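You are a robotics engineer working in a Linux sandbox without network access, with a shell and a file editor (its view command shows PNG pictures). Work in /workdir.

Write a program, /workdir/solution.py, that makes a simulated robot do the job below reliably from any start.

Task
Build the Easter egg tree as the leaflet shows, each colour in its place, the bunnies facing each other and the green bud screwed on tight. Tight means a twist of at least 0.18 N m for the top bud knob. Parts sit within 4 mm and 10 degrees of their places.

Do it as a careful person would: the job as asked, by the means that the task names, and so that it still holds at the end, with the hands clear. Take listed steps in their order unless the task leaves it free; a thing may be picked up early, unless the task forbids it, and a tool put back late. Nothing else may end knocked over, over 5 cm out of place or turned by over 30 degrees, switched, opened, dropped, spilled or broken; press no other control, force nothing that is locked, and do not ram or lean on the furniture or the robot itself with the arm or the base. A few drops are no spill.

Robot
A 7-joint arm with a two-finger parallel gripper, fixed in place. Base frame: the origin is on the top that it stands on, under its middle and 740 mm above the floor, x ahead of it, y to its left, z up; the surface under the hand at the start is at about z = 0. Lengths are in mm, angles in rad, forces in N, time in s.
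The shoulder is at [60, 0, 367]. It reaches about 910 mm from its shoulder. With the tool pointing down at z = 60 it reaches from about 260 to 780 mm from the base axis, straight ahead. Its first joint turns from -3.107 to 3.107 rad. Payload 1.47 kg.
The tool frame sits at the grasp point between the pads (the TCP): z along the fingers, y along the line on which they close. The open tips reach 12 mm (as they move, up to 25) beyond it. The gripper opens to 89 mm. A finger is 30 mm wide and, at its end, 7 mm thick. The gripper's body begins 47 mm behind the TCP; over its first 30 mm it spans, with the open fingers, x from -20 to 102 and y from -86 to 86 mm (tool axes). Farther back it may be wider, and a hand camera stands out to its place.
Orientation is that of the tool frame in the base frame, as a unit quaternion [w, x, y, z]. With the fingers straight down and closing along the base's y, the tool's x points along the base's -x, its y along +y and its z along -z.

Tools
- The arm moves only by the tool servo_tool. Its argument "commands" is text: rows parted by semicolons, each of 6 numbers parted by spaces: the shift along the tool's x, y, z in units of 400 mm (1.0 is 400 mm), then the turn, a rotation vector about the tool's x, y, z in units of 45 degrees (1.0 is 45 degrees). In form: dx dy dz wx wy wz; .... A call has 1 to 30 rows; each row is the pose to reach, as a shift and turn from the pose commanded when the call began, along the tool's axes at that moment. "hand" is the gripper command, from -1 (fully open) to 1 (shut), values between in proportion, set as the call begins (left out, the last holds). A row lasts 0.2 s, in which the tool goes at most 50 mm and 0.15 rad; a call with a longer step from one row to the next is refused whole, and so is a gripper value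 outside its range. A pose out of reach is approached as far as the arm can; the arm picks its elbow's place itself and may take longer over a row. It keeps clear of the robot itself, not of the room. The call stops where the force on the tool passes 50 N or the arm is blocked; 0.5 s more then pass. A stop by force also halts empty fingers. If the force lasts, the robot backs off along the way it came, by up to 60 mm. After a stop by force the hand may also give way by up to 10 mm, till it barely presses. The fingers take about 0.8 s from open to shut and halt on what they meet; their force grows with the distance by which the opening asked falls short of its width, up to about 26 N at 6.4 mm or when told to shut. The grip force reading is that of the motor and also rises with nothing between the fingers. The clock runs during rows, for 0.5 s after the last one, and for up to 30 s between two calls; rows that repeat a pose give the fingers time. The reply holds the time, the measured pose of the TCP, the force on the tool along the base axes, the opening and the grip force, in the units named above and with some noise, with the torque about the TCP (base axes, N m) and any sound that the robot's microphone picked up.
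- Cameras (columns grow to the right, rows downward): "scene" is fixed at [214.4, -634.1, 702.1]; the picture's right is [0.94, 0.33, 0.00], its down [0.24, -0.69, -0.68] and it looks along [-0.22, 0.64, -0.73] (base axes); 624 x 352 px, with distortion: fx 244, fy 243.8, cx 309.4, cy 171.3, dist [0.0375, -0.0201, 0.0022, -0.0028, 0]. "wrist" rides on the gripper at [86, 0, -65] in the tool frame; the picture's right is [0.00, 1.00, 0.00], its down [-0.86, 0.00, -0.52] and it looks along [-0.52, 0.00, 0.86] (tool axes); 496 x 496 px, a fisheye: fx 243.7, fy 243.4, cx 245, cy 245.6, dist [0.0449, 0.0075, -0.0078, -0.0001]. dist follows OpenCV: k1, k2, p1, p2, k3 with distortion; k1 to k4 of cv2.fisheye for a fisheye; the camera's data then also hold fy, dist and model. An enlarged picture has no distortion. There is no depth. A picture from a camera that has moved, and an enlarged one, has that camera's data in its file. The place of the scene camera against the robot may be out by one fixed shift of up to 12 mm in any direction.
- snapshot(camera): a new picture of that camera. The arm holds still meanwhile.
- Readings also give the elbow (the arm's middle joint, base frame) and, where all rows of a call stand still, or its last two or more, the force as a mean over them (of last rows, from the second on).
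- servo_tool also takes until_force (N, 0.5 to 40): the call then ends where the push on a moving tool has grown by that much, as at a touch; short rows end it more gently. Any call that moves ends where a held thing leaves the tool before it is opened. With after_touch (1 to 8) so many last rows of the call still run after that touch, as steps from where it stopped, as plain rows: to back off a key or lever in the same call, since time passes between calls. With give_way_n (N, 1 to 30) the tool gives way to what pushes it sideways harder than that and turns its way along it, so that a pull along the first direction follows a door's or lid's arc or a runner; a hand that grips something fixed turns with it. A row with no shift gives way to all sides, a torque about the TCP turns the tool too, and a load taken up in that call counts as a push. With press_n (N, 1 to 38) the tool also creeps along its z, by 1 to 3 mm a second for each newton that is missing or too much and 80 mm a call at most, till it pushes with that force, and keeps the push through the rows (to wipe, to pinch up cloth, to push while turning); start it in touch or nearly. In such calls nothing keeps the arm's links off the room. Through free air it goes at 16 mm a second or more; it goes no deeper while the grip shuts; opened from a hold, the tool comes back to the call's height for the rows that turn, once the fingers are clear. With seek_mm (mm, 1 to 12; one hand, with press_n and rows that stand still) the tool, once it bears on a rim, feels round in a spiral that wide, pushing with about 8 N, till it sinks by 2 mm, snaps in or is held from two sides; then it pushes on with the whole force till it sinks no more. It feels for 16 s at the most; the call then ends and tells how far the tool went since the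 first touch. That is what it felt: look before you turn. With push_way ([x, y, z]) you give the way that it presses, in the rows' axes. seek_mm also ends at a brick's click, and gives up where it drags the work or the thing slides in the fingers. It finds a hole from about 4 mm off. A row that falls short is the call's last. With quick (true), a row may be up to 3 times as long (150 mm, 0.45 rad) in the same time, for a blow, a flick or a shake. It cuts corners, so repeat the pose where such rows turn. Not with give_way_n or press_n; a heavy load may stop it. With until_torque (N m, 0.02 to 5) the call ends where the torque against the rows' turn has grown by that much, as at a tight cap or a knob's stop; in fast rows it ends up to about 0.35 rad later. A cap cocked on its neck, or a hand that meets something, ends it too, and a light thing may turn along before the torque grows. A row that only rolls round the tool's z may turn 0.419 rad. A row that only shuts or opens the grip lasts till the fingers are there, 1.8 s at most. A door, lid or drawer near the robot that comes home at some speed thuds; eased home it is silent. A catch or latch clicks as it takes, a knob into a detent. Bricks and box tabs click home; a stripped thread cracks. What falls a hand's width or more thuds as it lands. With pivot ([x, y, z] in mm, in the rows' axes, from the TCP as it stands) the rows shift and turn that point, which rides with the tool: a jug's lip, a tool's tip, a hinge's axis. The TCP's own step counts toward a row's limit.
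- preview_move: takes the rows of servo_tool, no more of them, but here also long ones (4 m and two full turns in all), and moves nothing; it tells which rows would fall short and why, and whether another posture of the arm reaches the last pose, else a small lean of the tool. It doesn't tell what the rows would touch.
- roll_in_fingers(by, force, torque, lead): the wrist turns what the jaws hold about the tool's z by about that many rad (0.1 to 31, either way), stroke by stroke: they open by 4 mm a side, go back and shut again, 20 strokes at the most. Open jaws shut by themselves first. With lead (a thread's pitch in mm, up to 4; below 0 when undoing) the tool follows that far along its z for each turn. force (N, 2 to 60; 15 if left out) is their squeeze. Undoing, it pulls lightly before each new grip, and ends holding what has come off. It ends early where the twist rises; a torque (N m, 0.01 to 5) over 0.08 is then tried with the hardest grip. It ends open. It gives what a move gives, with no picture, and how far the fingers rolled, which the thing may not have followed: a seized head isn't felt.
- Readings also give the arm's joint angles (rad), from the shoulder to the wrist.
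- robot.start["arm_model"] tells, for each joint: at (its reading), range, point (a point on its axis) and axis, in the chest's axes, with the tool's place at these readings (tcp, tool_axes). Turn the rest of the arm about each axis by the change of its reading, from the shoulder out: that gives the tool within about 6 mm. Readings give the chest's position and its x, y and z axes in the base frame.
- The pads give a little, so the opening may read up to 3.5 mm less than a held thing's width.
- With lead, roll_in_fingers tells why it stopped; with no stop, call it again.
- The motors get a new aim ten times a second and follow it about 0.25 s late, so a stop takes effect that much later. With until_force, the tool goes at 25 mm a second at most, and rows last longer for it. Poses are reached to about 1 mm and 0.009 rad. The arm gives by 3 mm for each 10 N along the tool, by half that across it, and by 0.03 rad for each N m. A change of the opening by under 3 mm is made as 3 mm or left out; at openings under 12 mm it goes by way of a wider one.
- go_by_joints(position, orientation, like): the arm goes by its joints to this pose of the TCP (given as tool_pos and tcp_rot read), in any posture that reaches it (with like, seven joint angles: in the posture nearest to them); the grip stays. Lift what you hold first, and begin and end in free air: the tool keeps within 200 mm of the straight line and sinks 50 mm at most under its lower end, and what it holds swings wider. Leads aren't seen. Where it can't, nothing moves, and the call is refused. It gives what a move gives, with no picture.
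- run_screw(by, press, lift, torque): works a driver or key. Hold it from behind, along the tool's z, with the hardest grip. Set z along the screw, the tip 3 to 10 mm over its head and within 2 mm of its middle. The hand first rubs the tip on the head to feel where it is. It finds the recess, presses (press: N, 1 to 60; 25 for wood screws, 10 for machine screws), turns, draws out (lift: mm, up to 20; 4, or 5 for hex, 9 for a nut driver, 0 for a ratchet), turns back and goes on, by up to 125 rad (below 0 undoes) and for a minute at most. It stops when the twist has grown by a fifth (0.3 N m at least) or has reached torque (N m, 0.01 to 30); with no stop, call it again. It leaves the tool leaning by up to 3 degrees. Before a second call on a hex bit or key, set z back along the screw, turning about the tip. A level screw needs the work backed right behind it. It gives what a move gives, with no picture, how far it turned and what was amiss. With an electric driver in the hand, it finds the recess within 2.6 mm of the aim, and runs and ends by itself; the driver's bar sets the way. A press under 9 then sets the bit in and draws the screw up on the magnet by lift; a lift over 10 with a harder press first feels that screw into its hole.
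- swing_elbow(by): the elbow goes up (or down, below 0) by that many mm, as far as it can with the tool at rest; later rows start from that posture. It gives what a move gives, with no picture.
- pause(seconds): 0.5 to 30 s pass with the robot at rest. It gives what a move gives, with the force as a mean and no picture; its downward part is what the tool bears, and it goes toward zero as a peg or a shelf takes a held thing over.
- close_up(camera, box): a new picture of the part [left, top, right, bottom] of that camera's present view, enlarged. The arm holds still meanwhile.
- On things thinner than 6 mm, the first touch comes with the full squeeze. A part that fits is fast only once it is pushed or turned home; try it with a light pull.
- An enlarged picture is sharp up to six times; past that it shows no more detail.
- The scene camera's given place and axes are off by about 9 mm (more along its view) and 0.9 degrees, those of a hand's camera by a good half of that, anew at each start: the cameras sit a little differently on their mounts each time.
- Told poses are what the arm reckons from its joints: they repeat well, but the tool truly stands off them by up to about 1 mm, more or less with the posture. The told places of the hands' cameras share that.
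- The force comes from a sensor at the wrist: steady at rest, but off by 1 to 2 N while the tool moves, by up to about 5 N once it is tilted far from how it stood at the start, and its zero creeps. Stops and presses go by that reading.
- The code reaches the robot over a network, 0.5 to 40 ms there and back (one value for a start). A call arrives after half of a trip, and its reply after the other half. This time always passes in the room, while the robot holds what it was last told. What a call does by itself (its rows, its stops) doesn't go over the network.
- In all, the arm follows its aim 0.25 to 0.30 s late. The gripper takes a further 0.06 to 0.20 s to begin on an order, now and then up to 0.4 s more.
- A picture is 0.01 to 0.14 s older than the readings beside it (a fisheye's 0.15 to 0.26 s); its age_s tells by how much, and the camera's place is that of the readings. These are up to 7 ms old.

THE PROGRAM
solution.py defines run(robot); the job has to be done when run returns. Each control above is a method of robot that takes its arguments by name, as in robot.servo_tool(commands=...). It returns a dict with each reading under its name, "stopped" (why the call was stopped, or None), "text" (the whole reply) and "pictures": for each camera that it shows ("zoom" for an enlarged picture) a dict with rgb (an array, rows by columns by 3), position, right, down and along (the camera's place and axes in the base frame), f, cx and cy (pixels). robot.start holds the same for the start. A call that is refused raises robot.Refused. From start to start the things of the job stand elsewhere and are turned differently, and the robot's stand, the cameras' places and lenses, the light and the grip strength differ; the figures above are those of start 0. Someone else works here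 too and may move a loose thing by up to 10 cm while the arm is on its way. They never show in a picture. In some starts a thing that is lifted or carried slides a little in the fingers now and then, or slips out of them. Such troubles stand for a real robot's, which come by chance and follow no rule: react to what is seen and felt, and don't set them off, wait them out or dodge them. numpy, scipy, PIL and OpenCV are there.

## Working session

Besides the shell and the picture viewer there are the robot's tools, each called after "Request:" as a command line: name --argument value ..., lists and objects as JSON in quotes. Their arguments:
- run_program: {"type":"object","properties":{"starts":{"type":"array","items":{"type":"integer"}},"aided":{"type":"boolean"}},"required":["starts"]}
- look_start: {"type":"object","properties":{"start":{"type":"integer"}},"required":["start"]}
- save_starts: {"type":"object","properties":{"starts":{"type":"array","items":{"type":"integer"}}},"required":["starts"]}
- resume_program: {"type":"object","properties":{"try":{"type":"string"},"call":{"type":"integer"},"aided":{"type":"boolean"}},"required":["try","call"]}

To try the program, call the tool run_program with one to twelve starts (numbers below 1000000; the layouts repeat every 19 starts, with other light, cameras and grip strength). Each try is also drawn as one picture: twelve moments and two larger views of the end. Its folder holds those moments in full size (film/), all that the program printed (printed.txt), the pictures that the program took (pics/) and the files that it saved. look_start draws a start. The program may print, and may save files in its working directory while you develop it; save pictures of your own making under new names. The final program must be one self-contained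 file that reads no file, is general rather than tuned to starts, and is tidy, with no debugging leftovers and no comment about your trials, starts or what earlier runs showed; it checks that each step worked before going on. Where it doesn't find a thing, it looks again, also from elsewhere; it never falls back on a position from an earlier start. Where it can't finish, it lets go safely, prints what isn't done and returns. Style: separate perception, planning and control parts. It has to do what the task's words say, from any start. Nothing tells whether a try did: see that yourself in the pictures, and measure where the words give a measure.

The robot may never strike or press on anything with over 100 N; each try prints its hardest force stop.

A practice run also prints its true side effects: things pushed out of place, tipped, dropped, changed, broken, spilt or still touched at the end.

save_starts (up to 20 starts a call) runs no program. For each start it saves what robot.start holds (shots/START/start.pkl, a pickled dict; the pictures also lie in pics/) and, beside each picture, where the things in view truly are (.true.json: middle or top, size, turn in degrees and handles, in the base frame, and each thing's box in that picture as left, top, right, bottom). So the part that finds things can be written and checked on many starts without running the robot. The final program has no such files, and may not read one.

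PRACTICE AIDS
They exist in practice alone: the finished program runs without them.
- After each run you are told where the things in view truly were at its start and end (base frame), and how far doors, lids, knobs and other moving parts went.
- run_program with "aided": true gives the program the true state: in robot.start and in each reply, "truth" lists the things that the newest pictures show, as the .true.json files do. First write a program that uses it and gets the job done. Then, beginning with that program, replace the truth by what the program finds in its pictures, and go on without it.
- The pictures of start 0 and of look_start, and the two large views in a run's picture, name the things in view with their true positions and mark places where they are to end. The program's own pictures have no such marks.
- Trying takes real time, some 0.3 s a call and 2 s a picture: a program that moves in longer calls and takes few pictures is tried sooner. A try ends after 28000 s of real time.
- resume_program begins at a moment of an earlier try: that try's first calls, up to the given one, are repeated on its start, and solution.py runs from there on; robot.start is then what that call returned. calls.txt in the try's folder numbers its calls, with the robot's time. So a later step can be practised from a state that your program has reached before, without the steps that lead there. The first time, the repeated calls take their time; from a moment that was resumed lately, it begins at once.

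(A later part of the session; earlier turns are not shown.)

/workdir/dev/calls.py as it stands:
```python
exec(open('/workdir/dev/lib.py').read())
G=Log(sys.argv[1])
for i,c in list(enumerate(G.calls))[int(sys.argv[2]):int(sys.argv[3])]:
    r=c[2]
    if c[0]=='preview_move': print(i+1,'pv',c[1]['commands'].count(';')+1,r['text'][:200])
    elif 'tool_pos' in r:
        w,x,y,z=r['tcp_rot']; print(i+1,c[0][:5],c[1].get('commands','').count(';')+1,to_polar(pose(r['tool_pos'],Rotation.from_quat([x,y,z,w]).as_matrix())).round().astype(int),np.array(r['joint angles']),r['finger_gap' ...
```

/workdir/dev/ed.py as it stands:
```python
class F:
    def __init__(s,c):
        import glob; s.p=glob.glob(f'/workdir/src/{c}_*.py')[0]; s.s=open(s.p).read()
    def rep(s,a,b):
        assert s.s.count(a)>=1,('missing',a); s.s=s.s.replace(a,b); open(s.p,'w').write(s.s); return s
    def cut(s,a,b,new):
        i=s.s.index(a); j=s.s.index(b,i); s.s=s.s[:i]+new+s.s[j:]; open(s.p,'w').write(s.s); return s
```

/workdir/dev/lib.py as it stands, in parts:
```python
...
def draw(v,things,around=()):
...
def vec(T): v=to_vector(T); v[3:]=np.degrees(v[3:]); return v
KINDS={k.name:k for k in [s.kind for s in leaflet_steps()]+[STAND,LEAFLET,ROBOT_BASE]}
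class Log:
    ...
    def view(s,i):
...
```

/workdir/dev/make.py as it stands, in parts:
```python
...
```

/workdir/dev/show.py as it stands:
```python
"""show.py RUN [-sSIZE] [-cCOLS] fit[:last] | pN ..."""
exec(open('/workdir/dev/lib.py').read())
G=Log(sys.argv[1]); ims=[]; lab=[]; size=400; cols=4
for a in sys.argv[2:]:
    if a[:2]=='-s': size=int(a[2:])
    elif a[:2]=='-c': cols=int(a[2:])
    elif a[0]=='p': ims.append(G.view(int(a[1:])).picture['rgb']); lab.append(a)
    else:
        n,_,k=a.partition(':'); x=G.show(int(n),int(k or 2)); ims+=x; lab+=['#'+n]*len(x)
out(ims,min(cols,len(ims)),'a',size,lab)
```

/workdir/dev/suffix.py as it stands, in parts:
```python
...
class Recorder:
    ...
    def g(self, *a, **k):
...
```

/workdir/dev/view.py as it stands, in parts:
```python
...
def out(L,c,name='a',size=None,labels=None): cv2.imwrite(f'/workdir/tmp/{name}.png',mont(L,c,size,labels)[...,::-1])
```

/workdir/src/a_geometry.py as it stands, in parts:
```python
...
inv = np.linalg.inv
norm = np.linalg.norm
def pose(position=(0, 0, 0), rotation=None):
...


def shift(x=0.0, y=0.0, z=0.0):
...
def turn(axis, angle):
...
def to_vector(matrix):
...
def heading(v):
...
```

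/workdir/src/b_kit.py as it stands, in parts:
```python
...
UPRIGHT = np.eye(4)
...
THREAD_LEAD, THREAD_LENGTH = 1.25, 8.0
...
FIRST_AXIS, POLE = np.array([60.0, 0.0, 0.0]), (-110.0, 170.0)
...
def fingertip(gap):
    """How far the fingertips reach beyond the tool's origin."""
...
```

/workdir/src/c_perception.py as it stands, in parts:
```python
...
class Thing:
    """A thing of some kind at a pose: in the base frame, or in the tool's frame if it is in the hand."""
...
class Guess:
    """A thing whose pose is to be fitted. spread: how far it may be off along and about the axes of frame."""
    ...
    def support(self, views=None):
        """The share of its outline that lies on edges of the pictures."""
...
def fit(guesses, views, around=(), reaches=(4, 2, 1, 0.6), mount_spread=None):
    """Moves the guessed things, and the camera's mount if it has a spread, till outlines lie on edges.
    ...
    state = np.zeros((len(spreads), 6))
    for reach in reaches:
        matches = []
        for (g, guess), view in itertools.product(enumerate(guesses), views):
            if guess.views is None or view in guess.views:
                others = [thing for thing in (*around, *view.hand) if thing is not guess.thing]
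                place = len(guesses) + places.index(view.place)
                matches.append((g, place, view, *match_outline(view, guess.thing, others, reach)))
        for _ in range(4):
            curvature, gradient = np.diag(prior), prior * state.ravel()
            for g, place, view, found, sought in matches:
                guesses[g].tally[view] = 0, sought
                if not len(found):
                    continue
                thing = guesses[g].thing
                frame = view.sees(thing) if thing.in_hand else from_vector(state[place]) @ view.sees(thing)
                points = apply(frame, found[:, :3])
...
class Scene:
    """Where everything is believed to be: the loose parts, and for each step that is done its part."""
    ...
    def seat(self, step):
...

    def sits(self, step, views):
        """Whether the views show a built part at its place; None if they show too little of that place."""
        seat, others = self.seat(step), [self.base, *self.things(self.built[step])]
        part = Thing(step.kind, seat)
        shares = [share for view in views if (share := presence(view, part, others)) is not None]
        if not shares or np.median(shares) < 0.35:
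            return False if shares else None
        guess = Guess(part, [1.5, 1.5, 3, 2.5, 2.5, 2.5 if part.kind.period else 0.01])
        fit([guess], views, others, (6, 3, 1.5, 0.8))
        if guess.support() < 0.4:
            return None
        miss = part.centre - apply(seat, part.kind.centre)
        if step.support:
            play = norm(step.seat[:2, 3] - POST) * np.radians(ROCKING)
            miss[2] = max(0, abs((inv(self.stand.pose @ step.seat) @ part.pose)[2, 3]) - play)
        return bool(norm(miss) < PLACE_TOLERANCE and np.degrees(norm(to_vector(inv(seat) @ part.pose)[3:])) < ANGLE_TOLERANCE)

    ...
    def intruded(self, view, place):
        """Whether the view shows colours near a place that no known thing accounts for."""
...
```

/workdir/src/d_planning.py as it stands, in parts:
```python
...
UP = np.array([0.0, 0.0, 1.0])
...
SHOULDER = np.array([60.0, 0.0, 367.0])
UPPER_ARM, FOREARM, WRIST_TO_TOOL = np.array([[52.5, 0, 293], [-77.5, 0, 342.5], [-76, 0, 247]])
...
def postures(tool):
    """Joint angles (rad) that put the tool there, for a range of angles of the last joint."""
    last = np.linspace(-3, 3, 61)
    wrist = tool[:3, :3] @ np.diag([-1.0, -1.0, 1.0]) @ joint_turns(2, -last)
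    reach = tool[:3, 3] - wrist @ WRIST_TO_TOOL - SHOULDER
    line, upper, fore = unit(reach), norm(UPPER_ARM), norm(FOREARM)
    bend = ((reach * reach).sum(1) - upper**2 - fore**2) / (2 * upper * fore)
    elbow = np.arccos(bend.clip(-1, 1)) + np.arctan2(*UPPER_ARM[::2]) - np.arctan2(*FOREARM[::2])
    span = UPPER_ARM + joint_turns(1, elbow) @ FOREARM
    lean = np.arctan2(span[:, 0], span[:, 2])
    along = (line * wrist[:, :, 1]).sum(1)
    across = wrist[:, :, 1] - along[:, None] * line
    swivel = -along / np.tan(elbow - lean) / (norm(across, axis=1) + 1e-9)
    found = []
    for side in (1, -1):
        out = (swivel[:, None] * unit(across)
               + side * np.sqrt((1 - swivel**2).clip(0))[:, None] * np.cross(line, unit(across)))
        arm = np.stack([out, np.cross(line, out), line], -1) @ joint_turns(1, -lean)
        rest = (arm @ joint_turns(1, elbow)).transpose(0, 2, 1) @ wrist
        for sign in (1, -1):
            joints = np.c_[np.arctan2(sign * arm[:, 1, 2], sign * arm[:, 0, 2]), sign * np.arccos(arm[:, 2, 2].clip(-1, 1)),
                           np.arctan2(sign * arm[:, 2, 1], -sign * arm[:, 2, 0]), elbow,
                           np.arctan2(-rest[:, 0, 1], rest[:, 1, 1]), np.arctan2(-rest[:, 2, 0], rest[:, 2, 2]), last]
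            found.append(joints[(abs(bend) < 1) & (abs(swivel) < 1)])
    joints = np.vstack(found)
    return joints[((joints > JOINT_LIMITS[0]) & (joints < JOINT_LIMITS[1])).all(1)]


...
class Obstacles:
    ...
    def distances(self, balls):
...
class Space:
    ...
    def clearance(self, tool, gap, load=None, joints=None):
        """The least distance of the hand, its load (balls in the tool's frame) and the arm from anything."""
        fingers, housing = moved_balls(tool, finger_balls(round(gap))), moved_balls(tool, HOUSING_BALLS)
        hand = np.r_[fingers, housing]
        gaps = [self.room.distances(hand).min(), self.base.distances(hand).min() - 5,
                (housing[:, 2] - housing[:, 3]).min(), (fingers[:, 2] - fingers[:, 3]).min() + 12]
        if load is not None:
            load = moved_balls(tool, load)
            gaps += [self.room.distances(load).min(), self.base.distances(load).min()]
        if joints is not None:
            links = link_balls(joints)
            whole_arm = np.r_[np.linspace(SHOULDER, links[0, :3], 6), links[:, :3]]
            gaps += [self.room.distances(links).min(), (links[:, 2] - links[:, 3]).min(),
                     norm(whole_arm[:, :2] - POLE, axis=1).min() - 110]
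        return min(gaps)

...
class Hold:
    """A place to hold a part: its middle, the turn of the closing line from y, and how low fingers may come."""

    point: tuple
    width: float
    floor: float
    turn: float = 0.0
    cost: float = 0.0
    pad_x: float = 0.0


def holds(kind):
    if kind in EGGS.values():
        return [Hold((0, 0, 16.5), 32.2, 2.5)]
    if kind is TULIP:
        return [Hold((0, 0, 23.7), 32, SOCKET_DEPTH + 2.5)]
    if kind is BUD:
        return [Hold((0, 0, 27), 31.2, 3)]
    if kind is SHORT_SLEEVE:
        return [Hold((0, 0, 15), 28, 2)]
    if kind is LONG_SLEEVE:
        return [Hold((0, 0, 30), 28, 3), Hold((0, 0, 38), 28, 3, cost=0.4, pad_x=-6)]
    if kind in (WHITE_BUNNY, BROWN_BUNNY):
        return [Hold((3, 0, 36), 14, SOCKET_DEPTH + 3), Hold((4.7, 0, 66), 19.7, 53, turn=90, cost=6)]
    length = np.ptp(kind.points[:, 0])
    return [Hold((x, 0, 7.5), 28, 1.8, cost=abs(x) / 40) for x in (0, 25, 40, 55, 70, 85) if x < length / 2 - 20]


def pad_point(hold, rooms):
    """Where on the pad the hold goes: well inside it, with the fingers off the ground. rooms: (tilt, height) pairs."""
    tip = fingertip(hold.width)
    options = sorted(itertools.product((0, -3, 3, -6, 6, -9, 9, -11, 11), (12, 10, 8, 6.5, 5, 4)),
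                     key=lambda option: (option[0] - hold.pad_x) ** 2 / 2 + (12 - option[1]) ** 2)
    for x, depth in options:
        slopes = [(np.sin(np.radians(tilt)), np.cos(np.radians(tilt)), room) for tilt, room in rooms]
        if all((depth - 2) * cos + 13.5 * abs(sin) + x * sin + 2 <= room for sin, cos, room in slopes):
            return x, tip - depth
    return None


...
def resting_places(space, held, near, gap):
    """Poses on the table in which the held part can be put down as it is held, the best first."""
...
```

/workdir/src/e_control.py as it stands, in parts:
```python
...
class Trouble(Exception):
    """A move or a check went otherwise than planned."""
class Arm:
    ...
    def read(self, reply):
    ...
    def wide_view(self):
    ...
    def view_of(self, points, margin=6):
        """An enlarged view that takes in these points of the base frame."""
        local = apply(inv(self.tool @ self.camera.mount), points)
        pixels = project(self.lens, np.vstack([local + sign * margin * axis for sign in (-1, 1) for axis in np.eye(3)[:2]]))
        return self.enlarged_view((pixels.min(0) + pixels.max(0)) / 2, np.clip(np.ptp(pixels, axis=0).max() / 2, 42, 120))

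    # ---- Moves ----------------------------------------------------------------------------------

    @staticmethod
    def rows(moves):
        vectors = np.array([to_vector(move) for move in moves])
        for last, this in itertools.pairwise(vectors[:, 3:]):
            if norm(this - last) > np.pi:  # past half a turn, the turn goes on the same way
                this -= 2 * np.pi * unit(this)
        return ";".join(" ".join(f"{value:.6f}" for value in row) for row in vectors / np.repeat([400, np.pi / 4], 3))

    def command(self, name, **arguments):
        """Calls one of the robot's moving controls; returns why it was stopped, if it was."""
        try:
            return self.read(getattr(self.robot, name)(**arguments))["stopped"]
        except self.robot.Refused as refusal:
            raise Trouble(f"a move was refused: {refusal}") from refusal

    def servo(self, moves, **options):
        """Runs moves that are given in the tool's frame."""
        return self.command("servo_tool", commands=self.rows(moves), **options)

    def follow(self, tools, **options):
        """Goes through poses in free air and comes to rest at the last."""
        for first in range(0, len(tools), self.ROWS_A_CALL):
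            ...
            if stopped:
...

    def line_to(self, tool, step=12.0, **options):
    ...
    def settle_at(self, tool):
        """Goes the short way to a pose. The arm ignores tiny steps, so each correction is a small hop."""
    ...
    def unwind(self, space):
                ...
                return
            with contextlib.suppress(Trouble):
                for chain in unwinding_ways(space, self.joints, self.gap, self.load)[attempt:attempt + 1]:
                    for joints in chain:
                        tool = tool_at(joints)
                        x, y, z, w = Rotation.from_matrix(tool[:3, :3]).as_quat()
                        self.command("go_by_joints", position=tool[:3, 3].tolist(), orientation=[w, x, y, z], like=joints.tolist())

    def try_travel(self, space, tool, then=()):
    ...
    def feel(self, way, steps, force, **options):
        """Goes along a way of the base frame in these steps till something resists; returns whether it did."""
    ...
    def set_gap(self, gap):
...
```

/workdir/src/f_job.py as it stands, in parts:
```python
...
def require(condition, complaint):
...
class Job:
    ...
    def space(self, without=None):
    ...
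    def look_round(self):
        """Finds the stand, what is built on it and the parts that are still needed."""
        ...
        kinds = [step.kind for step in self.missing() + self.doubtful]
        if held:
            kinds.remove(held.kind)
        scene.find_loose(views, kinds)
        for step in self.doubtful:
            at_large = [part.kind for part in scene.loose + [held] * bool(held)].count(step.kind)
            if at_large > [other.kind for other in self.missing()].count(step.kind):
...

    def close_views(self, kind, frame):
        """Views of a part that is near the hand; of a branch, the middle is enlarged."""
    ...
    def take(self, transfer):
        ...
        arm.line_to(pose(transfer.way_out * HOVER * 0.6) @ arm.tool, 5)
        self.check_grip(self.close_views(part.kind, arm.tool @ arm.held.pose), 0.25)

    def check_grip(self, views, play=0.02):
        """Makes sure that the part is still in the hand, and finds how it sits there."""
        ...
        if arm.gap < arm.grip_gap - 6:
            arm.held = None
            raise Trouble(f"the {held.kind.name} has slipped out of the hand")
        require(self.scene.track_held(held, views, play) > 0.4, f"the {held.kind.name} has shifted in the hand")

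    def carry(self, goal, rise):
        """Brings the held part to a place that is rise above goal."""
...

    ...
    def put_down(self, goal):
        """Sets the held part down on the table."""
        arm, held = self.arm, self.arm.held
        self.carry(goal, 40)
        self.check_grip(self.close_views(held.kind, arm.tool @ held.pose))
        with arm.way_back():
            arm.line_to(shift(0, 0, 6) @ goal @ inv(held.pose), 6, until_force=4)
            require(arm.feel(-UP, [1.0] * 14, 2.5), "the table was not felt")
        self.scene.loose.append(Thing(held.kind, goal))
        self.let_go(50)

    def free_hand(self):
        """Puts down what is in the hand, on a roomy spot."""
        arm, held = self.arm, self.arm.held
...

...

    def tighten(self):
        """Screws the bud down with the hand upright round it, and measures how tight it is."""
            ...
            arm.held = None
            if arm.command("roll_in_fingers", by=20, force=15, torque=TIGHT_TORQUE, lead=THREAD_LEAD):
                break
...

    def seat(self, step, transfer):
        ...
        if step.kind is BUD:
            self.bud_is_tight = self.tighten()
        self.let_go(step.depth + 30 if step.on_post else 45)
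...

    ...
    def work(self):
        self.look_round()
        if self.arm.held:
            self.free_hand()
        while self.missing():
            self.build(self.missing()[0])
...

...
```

```bash
cd /workdir && awk -F'[][]' '$2>=264 && $2<=322 || $2>=629 && $2<=655 || $2>=752 && $2<=778' runs/034_start1/notes.txt | cut -c1-140; python3 dev/calls.py 034 300 321
```

```text
[264]  #p73 presence short branch 0.94 
[264]  #p74 presence short branch 0.95 
[264]  #103 sits short branch [-0.1  0.3 -1.  -0.5  0.4  0.1] s0.88 
[264] BUILT short branch 
[266] plan none of 0
[270] plan bud LYING c5.1 hold (0, 0, 27) [ 12 525  30 -72 -21] [  12  403   31 -102   65] 
[275]  #104 locate bud [-0.8 -0.2 -0.8  5.3  2.   2.4] s0.95 
[280]  #105 locate bud [-0.2  0.3 -0.2  0.1  0.1 -0.1] s0.86 
[283]  #106 track_held bud [ 0.1  0.1 -0.   0.   0.6 -0.1] s0.78 
[283]  #107 track_held bud [ 0.1  0.1 -0.   0.   0.7 -0.1] s0.78 
[283] taken gap 30.8 
[286]  #108 track_held bud [-0. -0. -0. -0.  0.  0.] s0.90 
[286]  #109 track_held bud [ 0.3 -0.1  0.3 -0.   0.8 -0. ] s0.91 
[288] feel 2.5 True [454.3  85.5  30.9] [-0.6 -0.3  0.8] 
[290] PUT DOWN bud
[294] plan bud  c0.7 hold (0, 0, 27) [ 10 400  40   5   0] [-30 265 219 -66   0] 
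[299]  #110 locate bud [ 0.5  1.1 -1.3  0.1 -0.2 -0. ] s0.83 
[305]  #111 locate bud [-0.1 -0.2  0.   0.1 -0.4 -0. ] s0.89 
[308]  #112 track_held bud [-0.   0.1  0.2 -0.1  0.3 -0. ] s0.92 
[308]  #113 track_held bud [-0.2  0.1  0.4 -0.1  0.1 -0.1] s0.95 
[308] taken gap 30.8 
[310] TROUBLE in build there is no free route
[320] ODD ['heard: thud, thud']
[320] TROUBLE in look_round a move was stopped: stopped in row 10: the held thing left the tool; the commanded pose is now the measured one
[629] PUT DOWN bud
[633] plan bud  c1.9 hold (0, 0, 27) [ 20 400  40  25   0] [-30 265 219 -21   0] 
[638]  #208 locate bud [ 0.3  0.1 -1.7  0.2 -0.2 -0. ] s0.81 
[644]  #209 locate bud [-0.1 -0.1  0.2  0.3 -0.3 -0. ] s0.89 
[647]  #210 track_held bud [ 0.2  0.   0.4 -0.1  0.4 -0. ] s0.94 
[647]  #211 track_held bud [-0.1  0.   0.6 -0.1  0.2 -0. ] s0.95 
[647] taken gap 30.4 
[653]  #212 track_held bud [ 0.  0.  0.  0. -0. -0.] s0.23 !
[653]  #213 track_held bud [-1.6 -0.2 -4.8 -1.6  8.1  0. ] s0.49 
[653] SLID bud 5.0 mm 8.2 deg s0.39
[654] TROUBLE in build the bud has shifted in the hand
[752] PUT DOWN bud
[755] go_by_joints None [ -50.  -358.2  275.6]  
[756] go_by_joints None [ -31.1 -337.3  230.7]  
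[757] go_by_joints None [ -11.3 -337.8  250.1]  
[758] go_by_joints None [ -12.8 -342.2  310.9]  
[759] go_by_joints None [ -28.6 -333.1  379.9]  
[761] plan bud  c1.2 hold (0, 0, 27) [-105  400   40    0    0] [-30 264 219  54   0] 
[766]  #246 locate bud [-0.2 -0.4 -1.6 -0.1  0.   0. ] s0.84 
[772]  #247 locate bud [-0.1  0.2  0.  -0.3  0.1  0. ] s0.87 
[775]  #248 track_held bud [-0.1  0.   0.3  0.1  0.6  0. ] s0.90 
[775]  #249 track_held bud [-0.3  0.   0.6  0.1  0.5 -0. ] s0.91 
[775] taken gap 30.8 
[777] ODD ['heard: thud']
[777] TROUBLE in build a move was stopped: stopped in row 12: the held thing left the tool; the commanded pose is now the measured one
301 servo 4 [ 10 400  92   5   0   0] [ 0.31  0.29 -0.12  2.5   0.12  0.36 -0.19] 44.5 [0.0, -0.2, 0.5] 
302 servo 4 [ 10 399  91   5   0   0] [ 0.32  0.29 -0.12  2.51  0.12  0.34 -0.17] 44.5 [0.1, -0.2, 0.4] 
303 servo 4 [ 10 399  91   5   0   0] [ 0.33  0.29 -0.13  2.51  0.1   0.34 -0.16] 44.5 [0.2, 0.0, 0.3] 
304 servo 13 [ 10 400  40   5   0   0] [ 0.28  0.46 -0.08  2.48  0.15  0.2  -0.2 ] 44.5 [0.1, -0.2, 0.5] 
306 servo 3 [ 10 400  40   5   0   0] [ 0.28  0.46 -0.08  2.48  0.15  0.2  -0.2 ] 30.8 [-0.8, -0.2, 3.2] 
307 servo 10 [ 10 399  79   5   0   0] [ 0.31  0.33 -0.12  2.5   0.11  0.31 -0.17] 30.8 [-0.1, -0.2, 0.1] 
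309 pv 2 every row is in reach
310 servo 13 [ 10 399 381   5   0   0] [ 0.33 -0.27 -0.14  2.16 -0.04  1.24 -0.06] 30.8 [0.0, -0.4, 0.2] 
311 pv 1 every row is in reach
312 servo 4 [ 10 399 381   5   0   0] [ 0.33 -0.27 -0.14  2.17 -0.04  1.24 -0.06] 30.8 [0.0, -0.3, 0.3] 
313 pv 6 every row is in reach
314 servo 22 [ 61 345 400  77  21   0] [ 1.01 -0.49 -0.16  2.33  0.31  1.29 -1.62] 30.8 [0.4, 0.1, -0.1] 
315 servo 9 [ 76 350 400  90  31   0] [ 1.19 -0.36 -0.17  2.24  0.46  1.44 -1.97] 30.8 [0.4, -0.2, 0.1] 
319 pv 2 every row is in reach
320 servo 12 [ 52 350 400  90  31   0] [ 1.01 -0.38 -0.37  2.24  0.39  1.41 -1.9 ] 22.3 [0.5, -0.3, 0.5] stopped in row 10: the held thing left the tool; the commanded pose is now the measured one
321 pv 1 every row is in reach
```

```bash
cd /workdir && python3 dev/show.py 034 -s330 -c4 211:1 213:2 244:1; python3 dev/calls.py 034 646 655;python3 dev/calls.py 034 773 778; python3 - <<'E'
exec(open('/workdir/dev/lib.py').read())
G=Log('034')
for k in (498,601,960): print([(t[0],t[1][:3,3].round()) for t in G.L['states'][k]['loose']])
print([ (c[2].get('clock'),c[2].get('grip_force')) for c in G.calls[305:320] if 'clock' in c[2]])
print([ (c[2].get('clock'),c[2].get('grip_force')) for c in G.calls[772:777] if 'clock' in c[2]])
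E
```

```text
648 pv 6 every row is in reach
649 servo 22 [-30 286 263 -21  -1   0] [ 0.22 -0.74 -0.71  2.72 -0.51  1.1   0.8 ] 30.4 [0.1, -0.2, 0.2] 
650 servo 4 [-30 265 263 -20  -1   0] [ 0.17 -0.82 -0.68  2.77 -0.52  1.14  0.8 ] 30.4 [-0.1, -0.4, 0.2] 
651 servo 3 [-30 265 263 -21  -1   0] [ 0.17 -0.82 -0.67  2.77 -0.52  1.14  0.81] 30.4 [0.1, -0.3, 0.2] 
654 servo 3 [-30 265 264 -21  -1   0] [ 0.17 -0.82 -0.67  2.77 -0.51  1.14  0.8 ] 30.4 [-0.2, -0.3, 0.4] 
655 pv 5 every row is in reach
774 servo 10 [-105  400   78    0    0    0] [-1.7   0.33 -0.11  2.5   0.12  0.3  -0.09] 30.8 [-0.1, -0.4, 0.2] 
776 pv 7 every row is in reach
777 servo 22 [-72 368 178  24   0   0] [-1.35 -0.06  0.1   2.6   0.01  0.61 -0.42] 23.6 [-0.4, 0.0, 0.6] stopped in row 12: the held thing left the tool; the commanded pose is now the measured one
778 pv 3 every row is in reach
[('bud', array([433., 157.,  15.])), ('purple egg', array([-109., -174.,   -1.])), ('purple egg', array([ 207., -514.,   -1.]))]
[('bud', array([433., 157.,  14.])), ('purple egg', array([ 207., -515.,   -0.])), ('purple egg', array([-109., -174.,   -1.]))]
[('bud', array([ 137., -377.,   14.])), ('purple egg', array([ 208., -514.,   -1.])), ('purple egg', array([-108., -173.,   -1.]))]
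[(1042.2, 17.7), (1044.7, 16.8), (1048.0, 17.3), (1049.5, 16.8), (1054.8, 16.6), (1057.2, 16.5), (1059.9, 0.0)]
[(1507.8, 16.4), (1510.4, 17.1), (1513.5, 0.0)]
```

View /workdir/tmp/a.png

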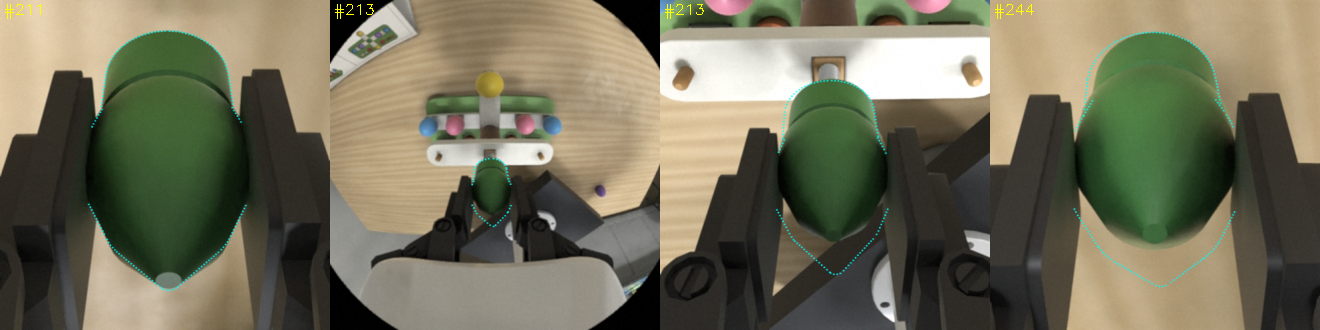

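```bash
cd /workdir && cat > tmp/e.py <<'E'
exec(open('/workdir/dev/ed.py').read())
d=F('d')
d.rep('''            found.append(joints[(abs(bend) < 1) & (abs(swivel) < 1)])
''','''            found.append(joints[(abs(bend) < 1) & (abs(swivel) < 1) & off_pole])
''').rep('''        for sign in (1, -1):
            joints = np.c_[''','''        spine = np.r_[np.linspace(0 * reach, arm @ UPPER_ARM, 4), np.linspace(arm @ UPPER_ARM, reach, 6)] + SHOULDER
        off_pole = norm(spine[..., :2] - POLE, axis=-1).min(0) > 115
        for sign in (1, -1):
            joints = np.c_[''')
d.rep('''            whole_arm = np.r_[np.linspace(SHOULDER, links[0, :3], 6), links[:, :3]]
            gaps += [self.room.distances(links).min(), (links[:, 2] - links[:, 3]).min(),
                     norm(whole_arm[:, :2] - POLE, axis=1).min() - 110]
''','''            gaps += [self.room.distances(links).min(), (links[:, 2] - links[:, 3]).min()]
''')
d.rep('"""Joint angles (rad) that put the tool there, for a range of angles of the last joint."""','"""Joint angles (rad) that put the tool there with the arm off the pole, for a range of angles of the last joint."""')
d.rep('''    """A place to hold a part: its middle, the turn of the closing line from y, and how low fingers may come."""
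''','''    """A place to hold a part: its middle, how low fingers may come, the turn of the closing line from y,
    and where on the pads it is best held: across them, and back from the fingertips."""
''').rep('''    pad_x: float = 0.0
''','''    pad_x: float = 0.0
    pad_depth: float = 12.0
''').rep("[Hold((0, 0, 27), 31.2, 3)]","[Hold((0, 0, 27), 31.2, 3, pad_depth=19)]").rep('''(12, 10, 8, 6.5, 5, 4)),
                     key=lambda option: (option[0] - hold.pad_x) ** 2 / 2 + (12 - option[1]) ** 2)''','''(19, 15, 12, 10, 8, 6.5, 5, 4)),
                     key=lambda option: (option[0] - hold.pad_x) ** 2 / 2 + (hold.pad_depth - option[1]) ** 2)''')
e=F('e')
e.rep('''        try:
            return self.read(getattr(self.robot, name)(**arguments))["stopped"]
        except self.robot.Refused as refusal:
            raise Trouble(f"a move was refused: {refusal}") from refusal
''','''        try:
            reply = self.read(getattr(self.robot, name)(**arguments))
        except self.robot.Refused as refusal:
            raise Trouble(f"a move was refused: {refusal}") from refusal
        if self.held and (self.gap < self.grip_gap - 5 or "left the tool" in (reply["stopped"] or "")):
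            lost, self.held = self.held, None
            raise Trouble(f"the {lost.kind.name} has slipped out of the hand")
        return reply["stopped"]
''')
c=F('c')
c.cut('    @staticmethod\n    def track_held','    def sits(','''    @staticmethod
    def track_held(held, views, play):
        """Fits the part in the hand within play; it counts as having slid only if that fits clearly better."""
        tool, first = views[-1].tool, held.pose
        level = pose((0, 0, fingertip(views[-1].gap) - 12), tool[:3, :3].T) @ turn("z", heading(tool[:3, 1]) - 90)

        def attempt(spread, reaches, handicap, slide=UPRIGHT):
            held.pose = level @ slide @ inv(level) @ first
            guess = Guess(held, spread, level)
            fit([guess], views, [], reaches)
            return guess.support() - handicap, held.pose

        options = [attempt(play * np.array([1, 0.7, 1, 2, 2, 1.5]), (1.2, 0.7), 0),
                   attempt([1, 0.3, 4, 1, 5, 0.6], (6, 3, 1.5, 0.7), 0.1)]
        if max(support for support, _ in options) < 0.6:
            options += [attempt([1.5, 0.3, 3, 1, 6, 0.6], (4, 2, 1.2, 0.7), 0.13, shift(0, 0, -drop) @ turn("y", angle))
                        for drop in (0, 5, 10) for angle in (-25, -12, 0, 12, 25)]
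        support, held.pose = max(options, key=lambda option: option[0])
        return support

''')
f=F('f')
f.cut('    def check_grip(','    def carry(','''    def check_grip(self, views=None, play=0.02):
        """Finds how the part sits in the hand."""
        arm, held = self.arm, self.arm.held
        views = views or self.close_views(held.kind, arm.tool @ held.pose)
        require(self.scene.track_held(held, views, play) > 0.4, f"the {held.kind.name} has shifted in the hand")

''')
f.rep("self.check_grip(self.close_views(part.kind, arm.tool @ arm.held.pose), 0.25)","self.check_grip(play=0.25)")
f.rep('''        self.carry(goal, 40)
        self.check_grip(self.close_views(held.kind, arm.tool @ held.pose))
''','''        self.carry(goal, 40)
        with contextlib.suppress(Trouble):
            self.check_grip()
        require(not self.scene.intruded(arm.wide_view(), goal[:3, 3]), "the spot is not free")
''').rep('''            arm.line_to(shift(0, 0, 6) @ goal @ inv(held.pose), 6, until_force=4)
            require(arm.feel(-UP, [1.0] * 14, 2.5), "the table was not felt")
''','''            arm.line_to(shift(0, 0, 20) @ goal @ inv(held.pose), 6, until_force=4)
            require(arm.feel(-UP, [2.0] * 7 + [1.0] * 20, 2.5), "the table was not felt")
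''')
f.rep('''        with contextlib.suppress(Trouble):
            self.check_grip(self.close_views(held.kind, arm.tool @ held.pose))
        if arm.held:
            goals = resting_places(self.space(), held, arm.tool[:3, 3], arm.gap)
            require(goals, f"there is no room for the {held.kind.name}")
            self.put_down(goals[self.setbacks % len(goals)])
''','''        if held:
            goals = resting_places(self.space(), held, arm.tool[:3, 3], arm.gap)
            require(goals, f"there is no room for the {held.kind.name}")
            self.put_down(goals[max(self.setbacks - 1, 0) % len(goals)])
''').rep('"""Puts down what is in the hand, on a roomy spot."""','"""Puts down what is in the hand, if anything, on a roomy spot."""')
f.rep('''        self.look_round()
        if self.arm.held:
            self.free_hand()
''','''        with contextlib.suppress(Trouble):
            self.free_hand()
        self.look_round()
        self.free_hand()
''').rep('''            if self.arm.held:
                self.free_hand()
            if self.scene.stand:''','''            self.free_hand()
            if self.scene.stand:''')
f.cut('    def tighten(','        for _ in range(4):','''    def tighten(self, upright):
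        """Screws the bud down from the pose upright of the hand, and measures how tight it is."""
        arm = self.arm
        arm.held, miss = None, to_vector(inv(upright) @ arm.tool)
        if norm(miss[:2]) > 1.2 or abs(miss[2]) > 4 or np.degrees(norm(miss[3:5])) > 2:
            arm.set_gap(arm.gap + 10)
            arm.settle_at(upright)
''').rep('''            arm.held = None
            if arm.command("roll''','''            if arm.command("roll''')
f.rep("self.bud_is_tight = self.tighten()","self.bud_is_tight = self.tighten(scene.seat(step) @ shift(0, 0, THREAD_LENGTH) @ symmetry @ transfer.grasp)")
E
python3 tmp/e.py; cat > tmp/d5.py <<'E'
exec(open('/workdir/dev/lib.py').read())
G=Log('034'); ims=[]
for n in (212,241,243):
    f=G.fits[n]; g=f['guesses'][0]; h=Thing(KINDS[g['thing'][0]],G.fits[212]['guesses'][0]['first'].copy(),True); V=[G.view(i) for i,_ in f['views']]; p=h.pose
    t0=time.time(); print(Scene.track_held(h,V,0.02),vec(h.pose@inv(p)),vec(h.pose),time.time()-t0); ims.append(draw(V[-1],[h]))
out(ims,3,'a',330)
E
python3 tmp/d5.py
```

```text
0.798 [-0.17 -0.01 12.44  0.22 -0.41  0.03] [  -0.02   -0.27   51.9  -179.49   -0.24    0.66] 0.5724911689758301
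0.55 [-5.29 -0.28 12.34  0.34 -1.46  0.27] [  -5.86   -0.62   51.79 -179.37   -0.62   -0.98] 0.7419238090515137
0.2204273504273504 [-2.19  0.14  9.8   0.26  0.79 -0.01] [  -1.22   -0.14   49.25 -179.43   -0.17    2.54] 0.4931221008300781
```

View /workdir/tmp/a.png

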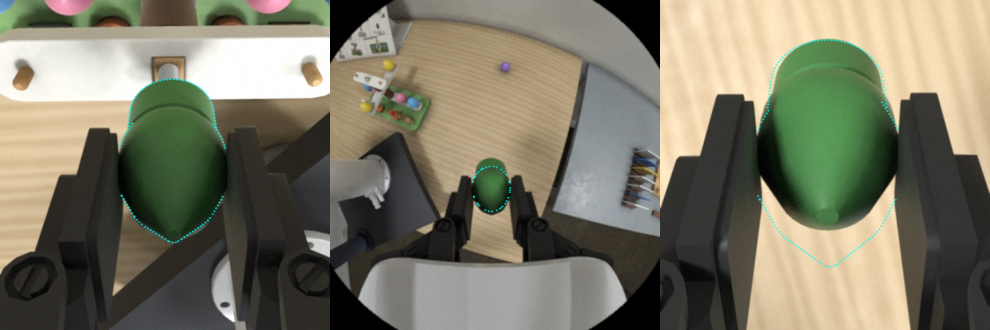

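```bash
cd /workdir && python3 dev/make.py resume 034 264 >/dev/null; sed -n 756,758p runs/034_start1/calls.txt
```

```text
756 986.5 s snapshot
757 986.5 s close_up
758 986.7 s preview_move
```

Request:
resume_program --try "034_start1" --call 757

```text
start 1: the program ran to its end; ended at 1869 s after 618 calls; force stops 0; side effects: none; picture: runs/035_start1/film.png
truly, at the start (base frame, mm): tree stand middle [277.0, -117.0, 97.0], turned -141.0 degrees; short trunk sleeve middle [602.0, 40.0, 11.0], turned -49.0 degrees; long branch middle [431.0, 29.0, 12.0], turned -55.0 degrees; painted egg middle [-106.0, -401.0, 21.0], turned -71.0 degrees; painted egg middle [156.0, -345.0, 21.0], turned 44.0 degrees; painted egg middle [52.0, -387.0, 21.0], turned 47.0 degrees; painted egg middle [431.0, -454.0, 21.0], turned 109.0 degrees; long trunk sleeve middle [267.0, 194.0, 25.0], turned -43.0 degrees; medium branch middle [529.0, 256.0, 12.0], turned -80.0 degrees; painted egg middle [129.0, -571.0, 21.0], turned 62.0 degrees; painted egg middle [119.0, -224.0, 21.0], turned 82.0 degrees; long trunk sleeve middle [421.0, -126.0, 25.0], turned 14.0 degrees; short branch middle [494.0, 80.0, 12.0], turned -51.0 degrees; painted egg middle [207.0, -516.0, 21.0], turned 30.0 degrees; wooden bunny middle [235.0, -370.0, 38.0], turned -158.0 degrees; potted wooden tulip middle [366.0, -218.0, 31.0], turned -151.0 degrees
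truly, at the end (base frame, mm): tree stand middle [277.0, -117.0, 97.0], turned -141.0 degrees; short trunk sleeve middle [290.0, -133.0, 34.0], turned 170.0 degrees; long branch middle [290.0, -133.0, 56.0], turned 39.0 degrees; painted egg middle [244.0, -170.0, 78.0], turned -138.0 degrees; painted egg middle [336.0, -95.0, 78.0], turned 143.0 degrees; painted egg middle [374.0, -65.0, 78.0], turned 146.0 degrees; painted egg middle [205.0, -201.0, 78.0], turned 148.0 degrees; long trunk sleeve middle [290.0, -133.0, 82.0], turned -140.0 degrees; medium branch middle [290.0, -133.0, 118.0], turned 129.0 degrees; painted egg middle [246.0, -78.0, 140.0], turned 144.0 degrees; painted egg middle [333.0, -188.0, 140.0], turned 119.0 degrees; long trunk sleeve middle [290.0, -133.0, 144.0], turned 2.0 degrees; short branch middle [290.0, -133.0, 180.0], turned 38.0 degrees; painted egg middle [246.0, -167.0, 201.0], turned 105.0 degrees; painted egg middle [334.0, -99.0, 201.0], turned 144.0 degrees; wooden bunny middle [327.0, -33.0, 53.0], turned -141.0 degrees
Setback: the spot is not free.
Setback: the yellow egg has shifted in the hand.
Setback: something new lies near the purple egg.
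Setback: no purple egg is to be seen.
The tree is built and the bud is tight.
618 calls 238 pics 516s (robot 363s)
```

```bash
cd /workdir && dev/n 035 | grep -v 'track_branch'; grep -n 'sits\|presence' runs/035_start1/notes.txt | awk -F'[][]' '$2>40 && $2<140' | grep -i 'yellow' | cut -c1-120 | head -30
```

```text
== 035_start1
[3] plan none of 0
[22] SLID bud 0.6 mm 4.5 deg s0.87
[23] TROUBLE in put_down the spot is not free
[27] TROUBLE in put_down the spot is not free
[76] LOOKED mount [ 0.5  6.4 -5.3 -0.3  0.4  0.4] found 4 of 6 []
[80]  #40 attempt bud [ 0. -0. -0.  0.  0.  0.] s0.19 !
[80] SLID bud 0.8 mm 2.3 deg s0.87
[85] PUT DOWN bud
[111]  #52 attempt yellow egg [ 0.  0.  0.  0.  0. -0.] s0.23 !
[111]  #53 attempt yellow egg [ 0.3 -0.4  1.   0.9 -1.5  0.1] s0.24 !
[111]  #54 attempt yellow egg [  3.3  -0.4   2.5  -0.4 -10.8  -0. ] s0.44 !
[111]  #55 attempt yellow egg [ 0.9 -0.3  1.2  0.7  2.2  0. ] s0.23 !
[111]  #56 attempt yellow egg [1.4 0.  0.  0.7 1.7 0. ] s0.22 !
[111]  #57 attempt yellow egg [ 0.5 -0.  -0.2  0.1  2.  -0. ] s0.30 !
[111]  #58 attempt yellow egg [ 1.  -0.1 -0.3  0.4 -4.6 -0. ] s0.28 !
[111]  #59 attempt yellow egg [ 0.   0.5  0.7  1.1  2.9 -0. ] s0.17 !
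[111]  #60 attempt yellow egg [ 0.3  0.7  2.4  1.2  2.9 -0. ] s0.15 !
[111]  #61 attempt yellow egg [ 0.8  0.   5.  -0.1  1.   0. ] s0.24 !
[111]  #62 attempt yellow egg [-1.3 -0.   4.7  0.7  2.  -0. ] s0.27 !
[111]  #63 attempt yellow egg [-1.2  0.   4.5  0.4 -0.3 -0.1] s0.27 !
[111]  #64 attempt yellow egg [-2.3  0.  -0.5  0.2 10.4  0. ] s0.19 !
[111]  #65 attempt yellow egg [-1.7 -0.   1.5  0.7 10.5 -0. ] s0.13 !
[111]  #66 attempt yellow egg [-1.8 -0.   1.1  0.4  6.1  0. ] s0.19 !
[111]  #67 attempt yellow egg [-1.6  0.   0.8  0.4  6.4  0. ] s0.17 !
[111]  #68 attempt yellow egg [-0.9  0.1  1.2  0.6  1.5 -0.1] s0.13 !
[111] SLID yellow egg 3.6 mm 35.8 deg s0.31
[112] TROUBLE in build the yellow egg has shifted in the hand
[116]  #69 attempt yellow egg [ 0.  0.  0. -0.  0.  0.] s0.35 !
[116]  #70 attempt yellow egg [ 0.2  0.4 -0.9  0.1 17.2  0. ] s0.58 !
[116]  #71 attempt yellow egg [ 1.4 -0.1 -0.8 -0.6 17.5 -0. ] s0.37 !
[116]  #72 attempt yellow egg [ 0.6  0.4 -1.2  0.1 28.3  0.1] s0.58 !
[116]  #73 attempt yellow egg [-1.8  0.3  0.9 -0.3 23.1  0.1] s0.60 !
[116]  #74 attempt yellow egg [-4.1  0.4  3.   0.1 19.5  0.1] s0.98 !
[116]  #75 attempt yellow egg [-4.   0.4  2.8  0.1  7.3  0. ] s0.98 !
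[116]  #76 attempt yellow egg [ 3.   0.2  2.8 -0.4  7.2 -0. ] s0.31 !
[116]  #77 attempt yellow egg [ 2.5  0.4  3.   0.4 14.9  0. ] s0.46 !
[116]  #78 attempt yellow egg [-1.4  0.4  7.1  0.6 28.8 -0. ] s0.74 !
[116]  #79 attempt yellow egg [-2.4  0.4  7.7  0.2 19.6  0.1] s0.99 !
[116]  #80 attempt yellow egg [-3.2  0.4  7.7  0.2  7.8  0.1] s0.98 !
[116]  #81 attempt yellow egg [0.3 0.4 3.8 0.7 5.2 0.1] s0.14 !
[116]  #82 attempt yellow egg [-2.   0.5  8.2 -0.1 21.9  0. ] s0.51 !
[116]  #83 attempt yellow egg [-2.3  0.5  8.  -0.1 14.4  0.1] s0.50 !
[116]  #84 attempt yellow egg [-3.4  0.3 13.1  0.2 11.1  0.1] s0.83 !
[116]  #85 attempt yellow egg [-1.1  0.  11.4  1.  11.3 -0.3] s0.80 !
[116] SLID yellow egg 4.5 mm 31.6 deg s0.86
[121] PUT DOWN yellow egg
[207] LOOKED mount [ 0.5  6.4 -5.3 -0.3  0.4  0.4] found 6 of 6 []
[352] roll_in_fingers None [ 289.7 -132.8  218. ] 20.001 .
[353] roll_in_fingers None [ 289.9 -133.1  215.5] 16.232 .
[354] roll_in_fingers the twist at the wrist rose to the torque asked for [ 290.  -133.2  215.4] 1.484 .
[355] roll_in_fingers the twist at the wrist rose to the torque asked for [ 290.2 -133.1  215.2] 0.0 .
[368] twist 0.353 grip 28.0
[418] TROUBLE in take something new lies near the purple egg
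[462] LOOKED mount [ 0.5  6.4 -5.3 -0.3  0.4  0.4] found 0 of 1 []
[462] TROUBLE in build no purple egg is to be seen
[547] LOOKED mount [ 0.5  6.4 -5.3 -0.3  0.4  0.4] found 1 of 1 []
91:[76]  #p21 presence yellow egg 0.00 
92:[76]  #p22 presence yellow egg 0.00 
93:[76]  #p24 presence yellow egg 0.00 
94:[76]  #p25 presence yellow egg 0.00 
95:[76]  #p27 presence yellow egg 0.00 
96:[76]  #p28 presence yellow egg 0.00 
97:[76]  #p30 presence yellow egg 0.00 
98:[76]  #p31 presence yellow egg 0.00 
99:[76]  #p33 presence yellow egg 0.00 
100:[76]  #p21 presence yellow egg 0.00 
101:[76]  #p24 presence yellow egg 0.00 
102:[76]  #p25 presence yellow egg 0.00 
103:[76]  #p27 presence yellow egg 0.00 
104:[76]  #p28 presence yellow egg 0.00 
105:[76]  #p30 presence yellow egg 0.00 
106:[76]  #p33 presence yellow egg 0.00 
```

```bash
cd /workdir && python3 dev/calls.py 035 1 30; python3 - <<'E'
exec(open('/workdir/dev/lib.py').read())
G=Log('035')
for k in sorted(G.L['states']): print(k,[(t[0],t[1][:3,3].round().tolist()) for t in G.L['states'][k]['loose']],len(G.L['states'][k]['built']))
ims=[G.view(i).picture['rgb'] for i,p in enumerate(G.L['pics']) if p.get('model')=='fisheye' and p['call']<45]
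print([p['call'] for p in G.L['pics'] if p.get('model')=='fisheye' and p['call']<45])
out(ims[:8],4,'a',380)
E
```

```text
2 pv 1 every row is in reach
3 servo 8 [-23 344 381  62   0   0] [-1.02 -0.54  0.51  2.32  0.27  1.31 -1.33] 38.0 [0.1, 0.1, 0.3] 
4 pv 1 every row is in reach
5 servo 4 [-23 345 381  62   0   0] [-1.02 -0.54  0.51  2.32  0.27  1.31 -1.33] 38.0 [0.0, 0.0, 0.2] 
6 pv 4 every row is in reach
7 pv 5 every row is in reach
8 servo 3 [-23 345 381  62   0   0] [-1.02 -0.54  0.51  2.32  0.27  1.31 -1.33] 43.9 [0.0, 0.0, 0.2] 
9 pv 4 every row is in reach
10 servo 18 [ 11 528  96 -71 -31   0] [-0.61  0.91  0.74  1.74 -0.13  0.95  1.13] 43.9 [0.6, -0.1, 0.1] 
13 servo 5 [ 11 527  82 -69 -36   0] [-0.6   1.    0.74  1.65 -0.11  1.03  1.07] 43.9 [0.6, -0.3, 0.3] 
14 servo 4 [ 11 527  82 -69 -36   0] [-0.61  1.01  0.74  1.65 -0.11  1.03  1.06] 43.9 [0.9, -0.2, 0.3] 
15 servo 13 [ 12 525  31 -69 -36   0] [-0.57  1.11  0.71  1.62 -0.15  0.96  1.05] 43.9 [0.6, -0.3, 0.5] 
17 servo 3 [ 12 525  31 -69 -36   0] [-0.57  1.11  0.71  1.62 -0.15  0.96  1.05] 30.8 [0.6, -0.1, 0.5] 
18 servo 10 [ 11 526  68 -69 -36   0] [-0.6   1.03  0.74  1.64 -0.12  1.02  1.06] 30.8 [0.6, -0.5, 0.0] 
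20 pv 4 every row is in reach
21 servo 17 [  12  403   73 -102   54   -1] [ 0.56  0.71  0.03  2.01 -0.83  1.23  2.78] 30.8 [-0.3, -0.2, -0.3] 
24 pv 2 every row is in reach
25 servo 6 [  17  465   72 -107   50    1] [ 0.55  0.81  0.07  1.76 -0.78  1.28  2.69] 30.8 [-0.3, -0.1, 0.0] 
28 pv 2 every row is in reach
29 servo 13 [  17  402  380 -107   31    0] [ 0.43 -0.06  0.13  1.98 -0.44  1.53  2.22] 30.8 [-0.2, -0.1, 0.0] 
30 pv 8 every row is in reach
1 [('bud', [559.0, 136.0, 13.0]), ('purple egg', [207.0, -515.0, -0.0])] 16
76 [('short branch', [493.0, 83.0, -2.0]), ('purple egg', [208.0, -513.0, -0.0]), ('yellow egg', [130.0, -569.0, -1.0]), ('yellow egg', [120.0, -224.0, -1.0])] 13
85 [('short branch', [493.0, 83.0, -2.0]), ('purple egg', [208.0, -513.0, -0.0]), ('yellow egg', [130.0, -569.0, -1.0]), ('yellow egg', [120.0, -224.0, -1.0]), ('bud', [-77.0, -376.0, 0.0])] 13
121 [('short branch', [493.0, 83.0, -2.0]), ('purple egg', [208.0, -513.0, -0.0]), ('yellow egg', [120.0, -224.0, -1.0]), ('bud', [-77.0, -376.0, 0.0]), ('yellow egg', [437.0, -264.0, 0.0])] 13
207 [('short branch', [494.0, 83.0, -2.0]), ('bud', [-73.0, -379.0, -1.0]), ('yellow egg', [438.0, -262.0, -1.0]), ('yellow egg', [120.0, -223.0, -1.0]), ('purple egg', [208.0, -514.0, -1.0]), ('purple egg', [-109.0, -172.0, -1.0])] 13
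244 [('short branch', [494.0, 83.0, -2.0]), ('bud', [-73.0, -379.0, -1.0]), ('yellow egg', [120.0, -223.0, -1.0]), ('purple egg', [208.0, -514.0, -1.0]), ('purple egg', [-109.0, -172.0, -1.0])] 14
278 [('short branch', [494.0, 83.0, -2.0]), ('bud', [-73.0, -379.0, -1.0]), ('purple egg', [208.0, -514.0, -1.0]), ('purple egg', [-109.0, -172.0, -1.0])] 15
317 [('bud', [-73.0, -379.0, -1.0]), ('purple egg', [208.0, -514.0, -1.0]), ('purple egg', [-109.0, -172.0, -1.0])] 16
372 [('purple egg', [208.0, -514.0, -1.0]), ('purple egg', [-109.0, -172.0, -1.0])] 17
408 [('purple egg', [-109.0, -172.0, -1.0])] 18
462 [] 18
547 [('purple egg', [-107.0, -172.0, -1.0])] 18
585 [] 19
618 [] 19
[1, 11, 23, 27, 34, 39, 44]
```

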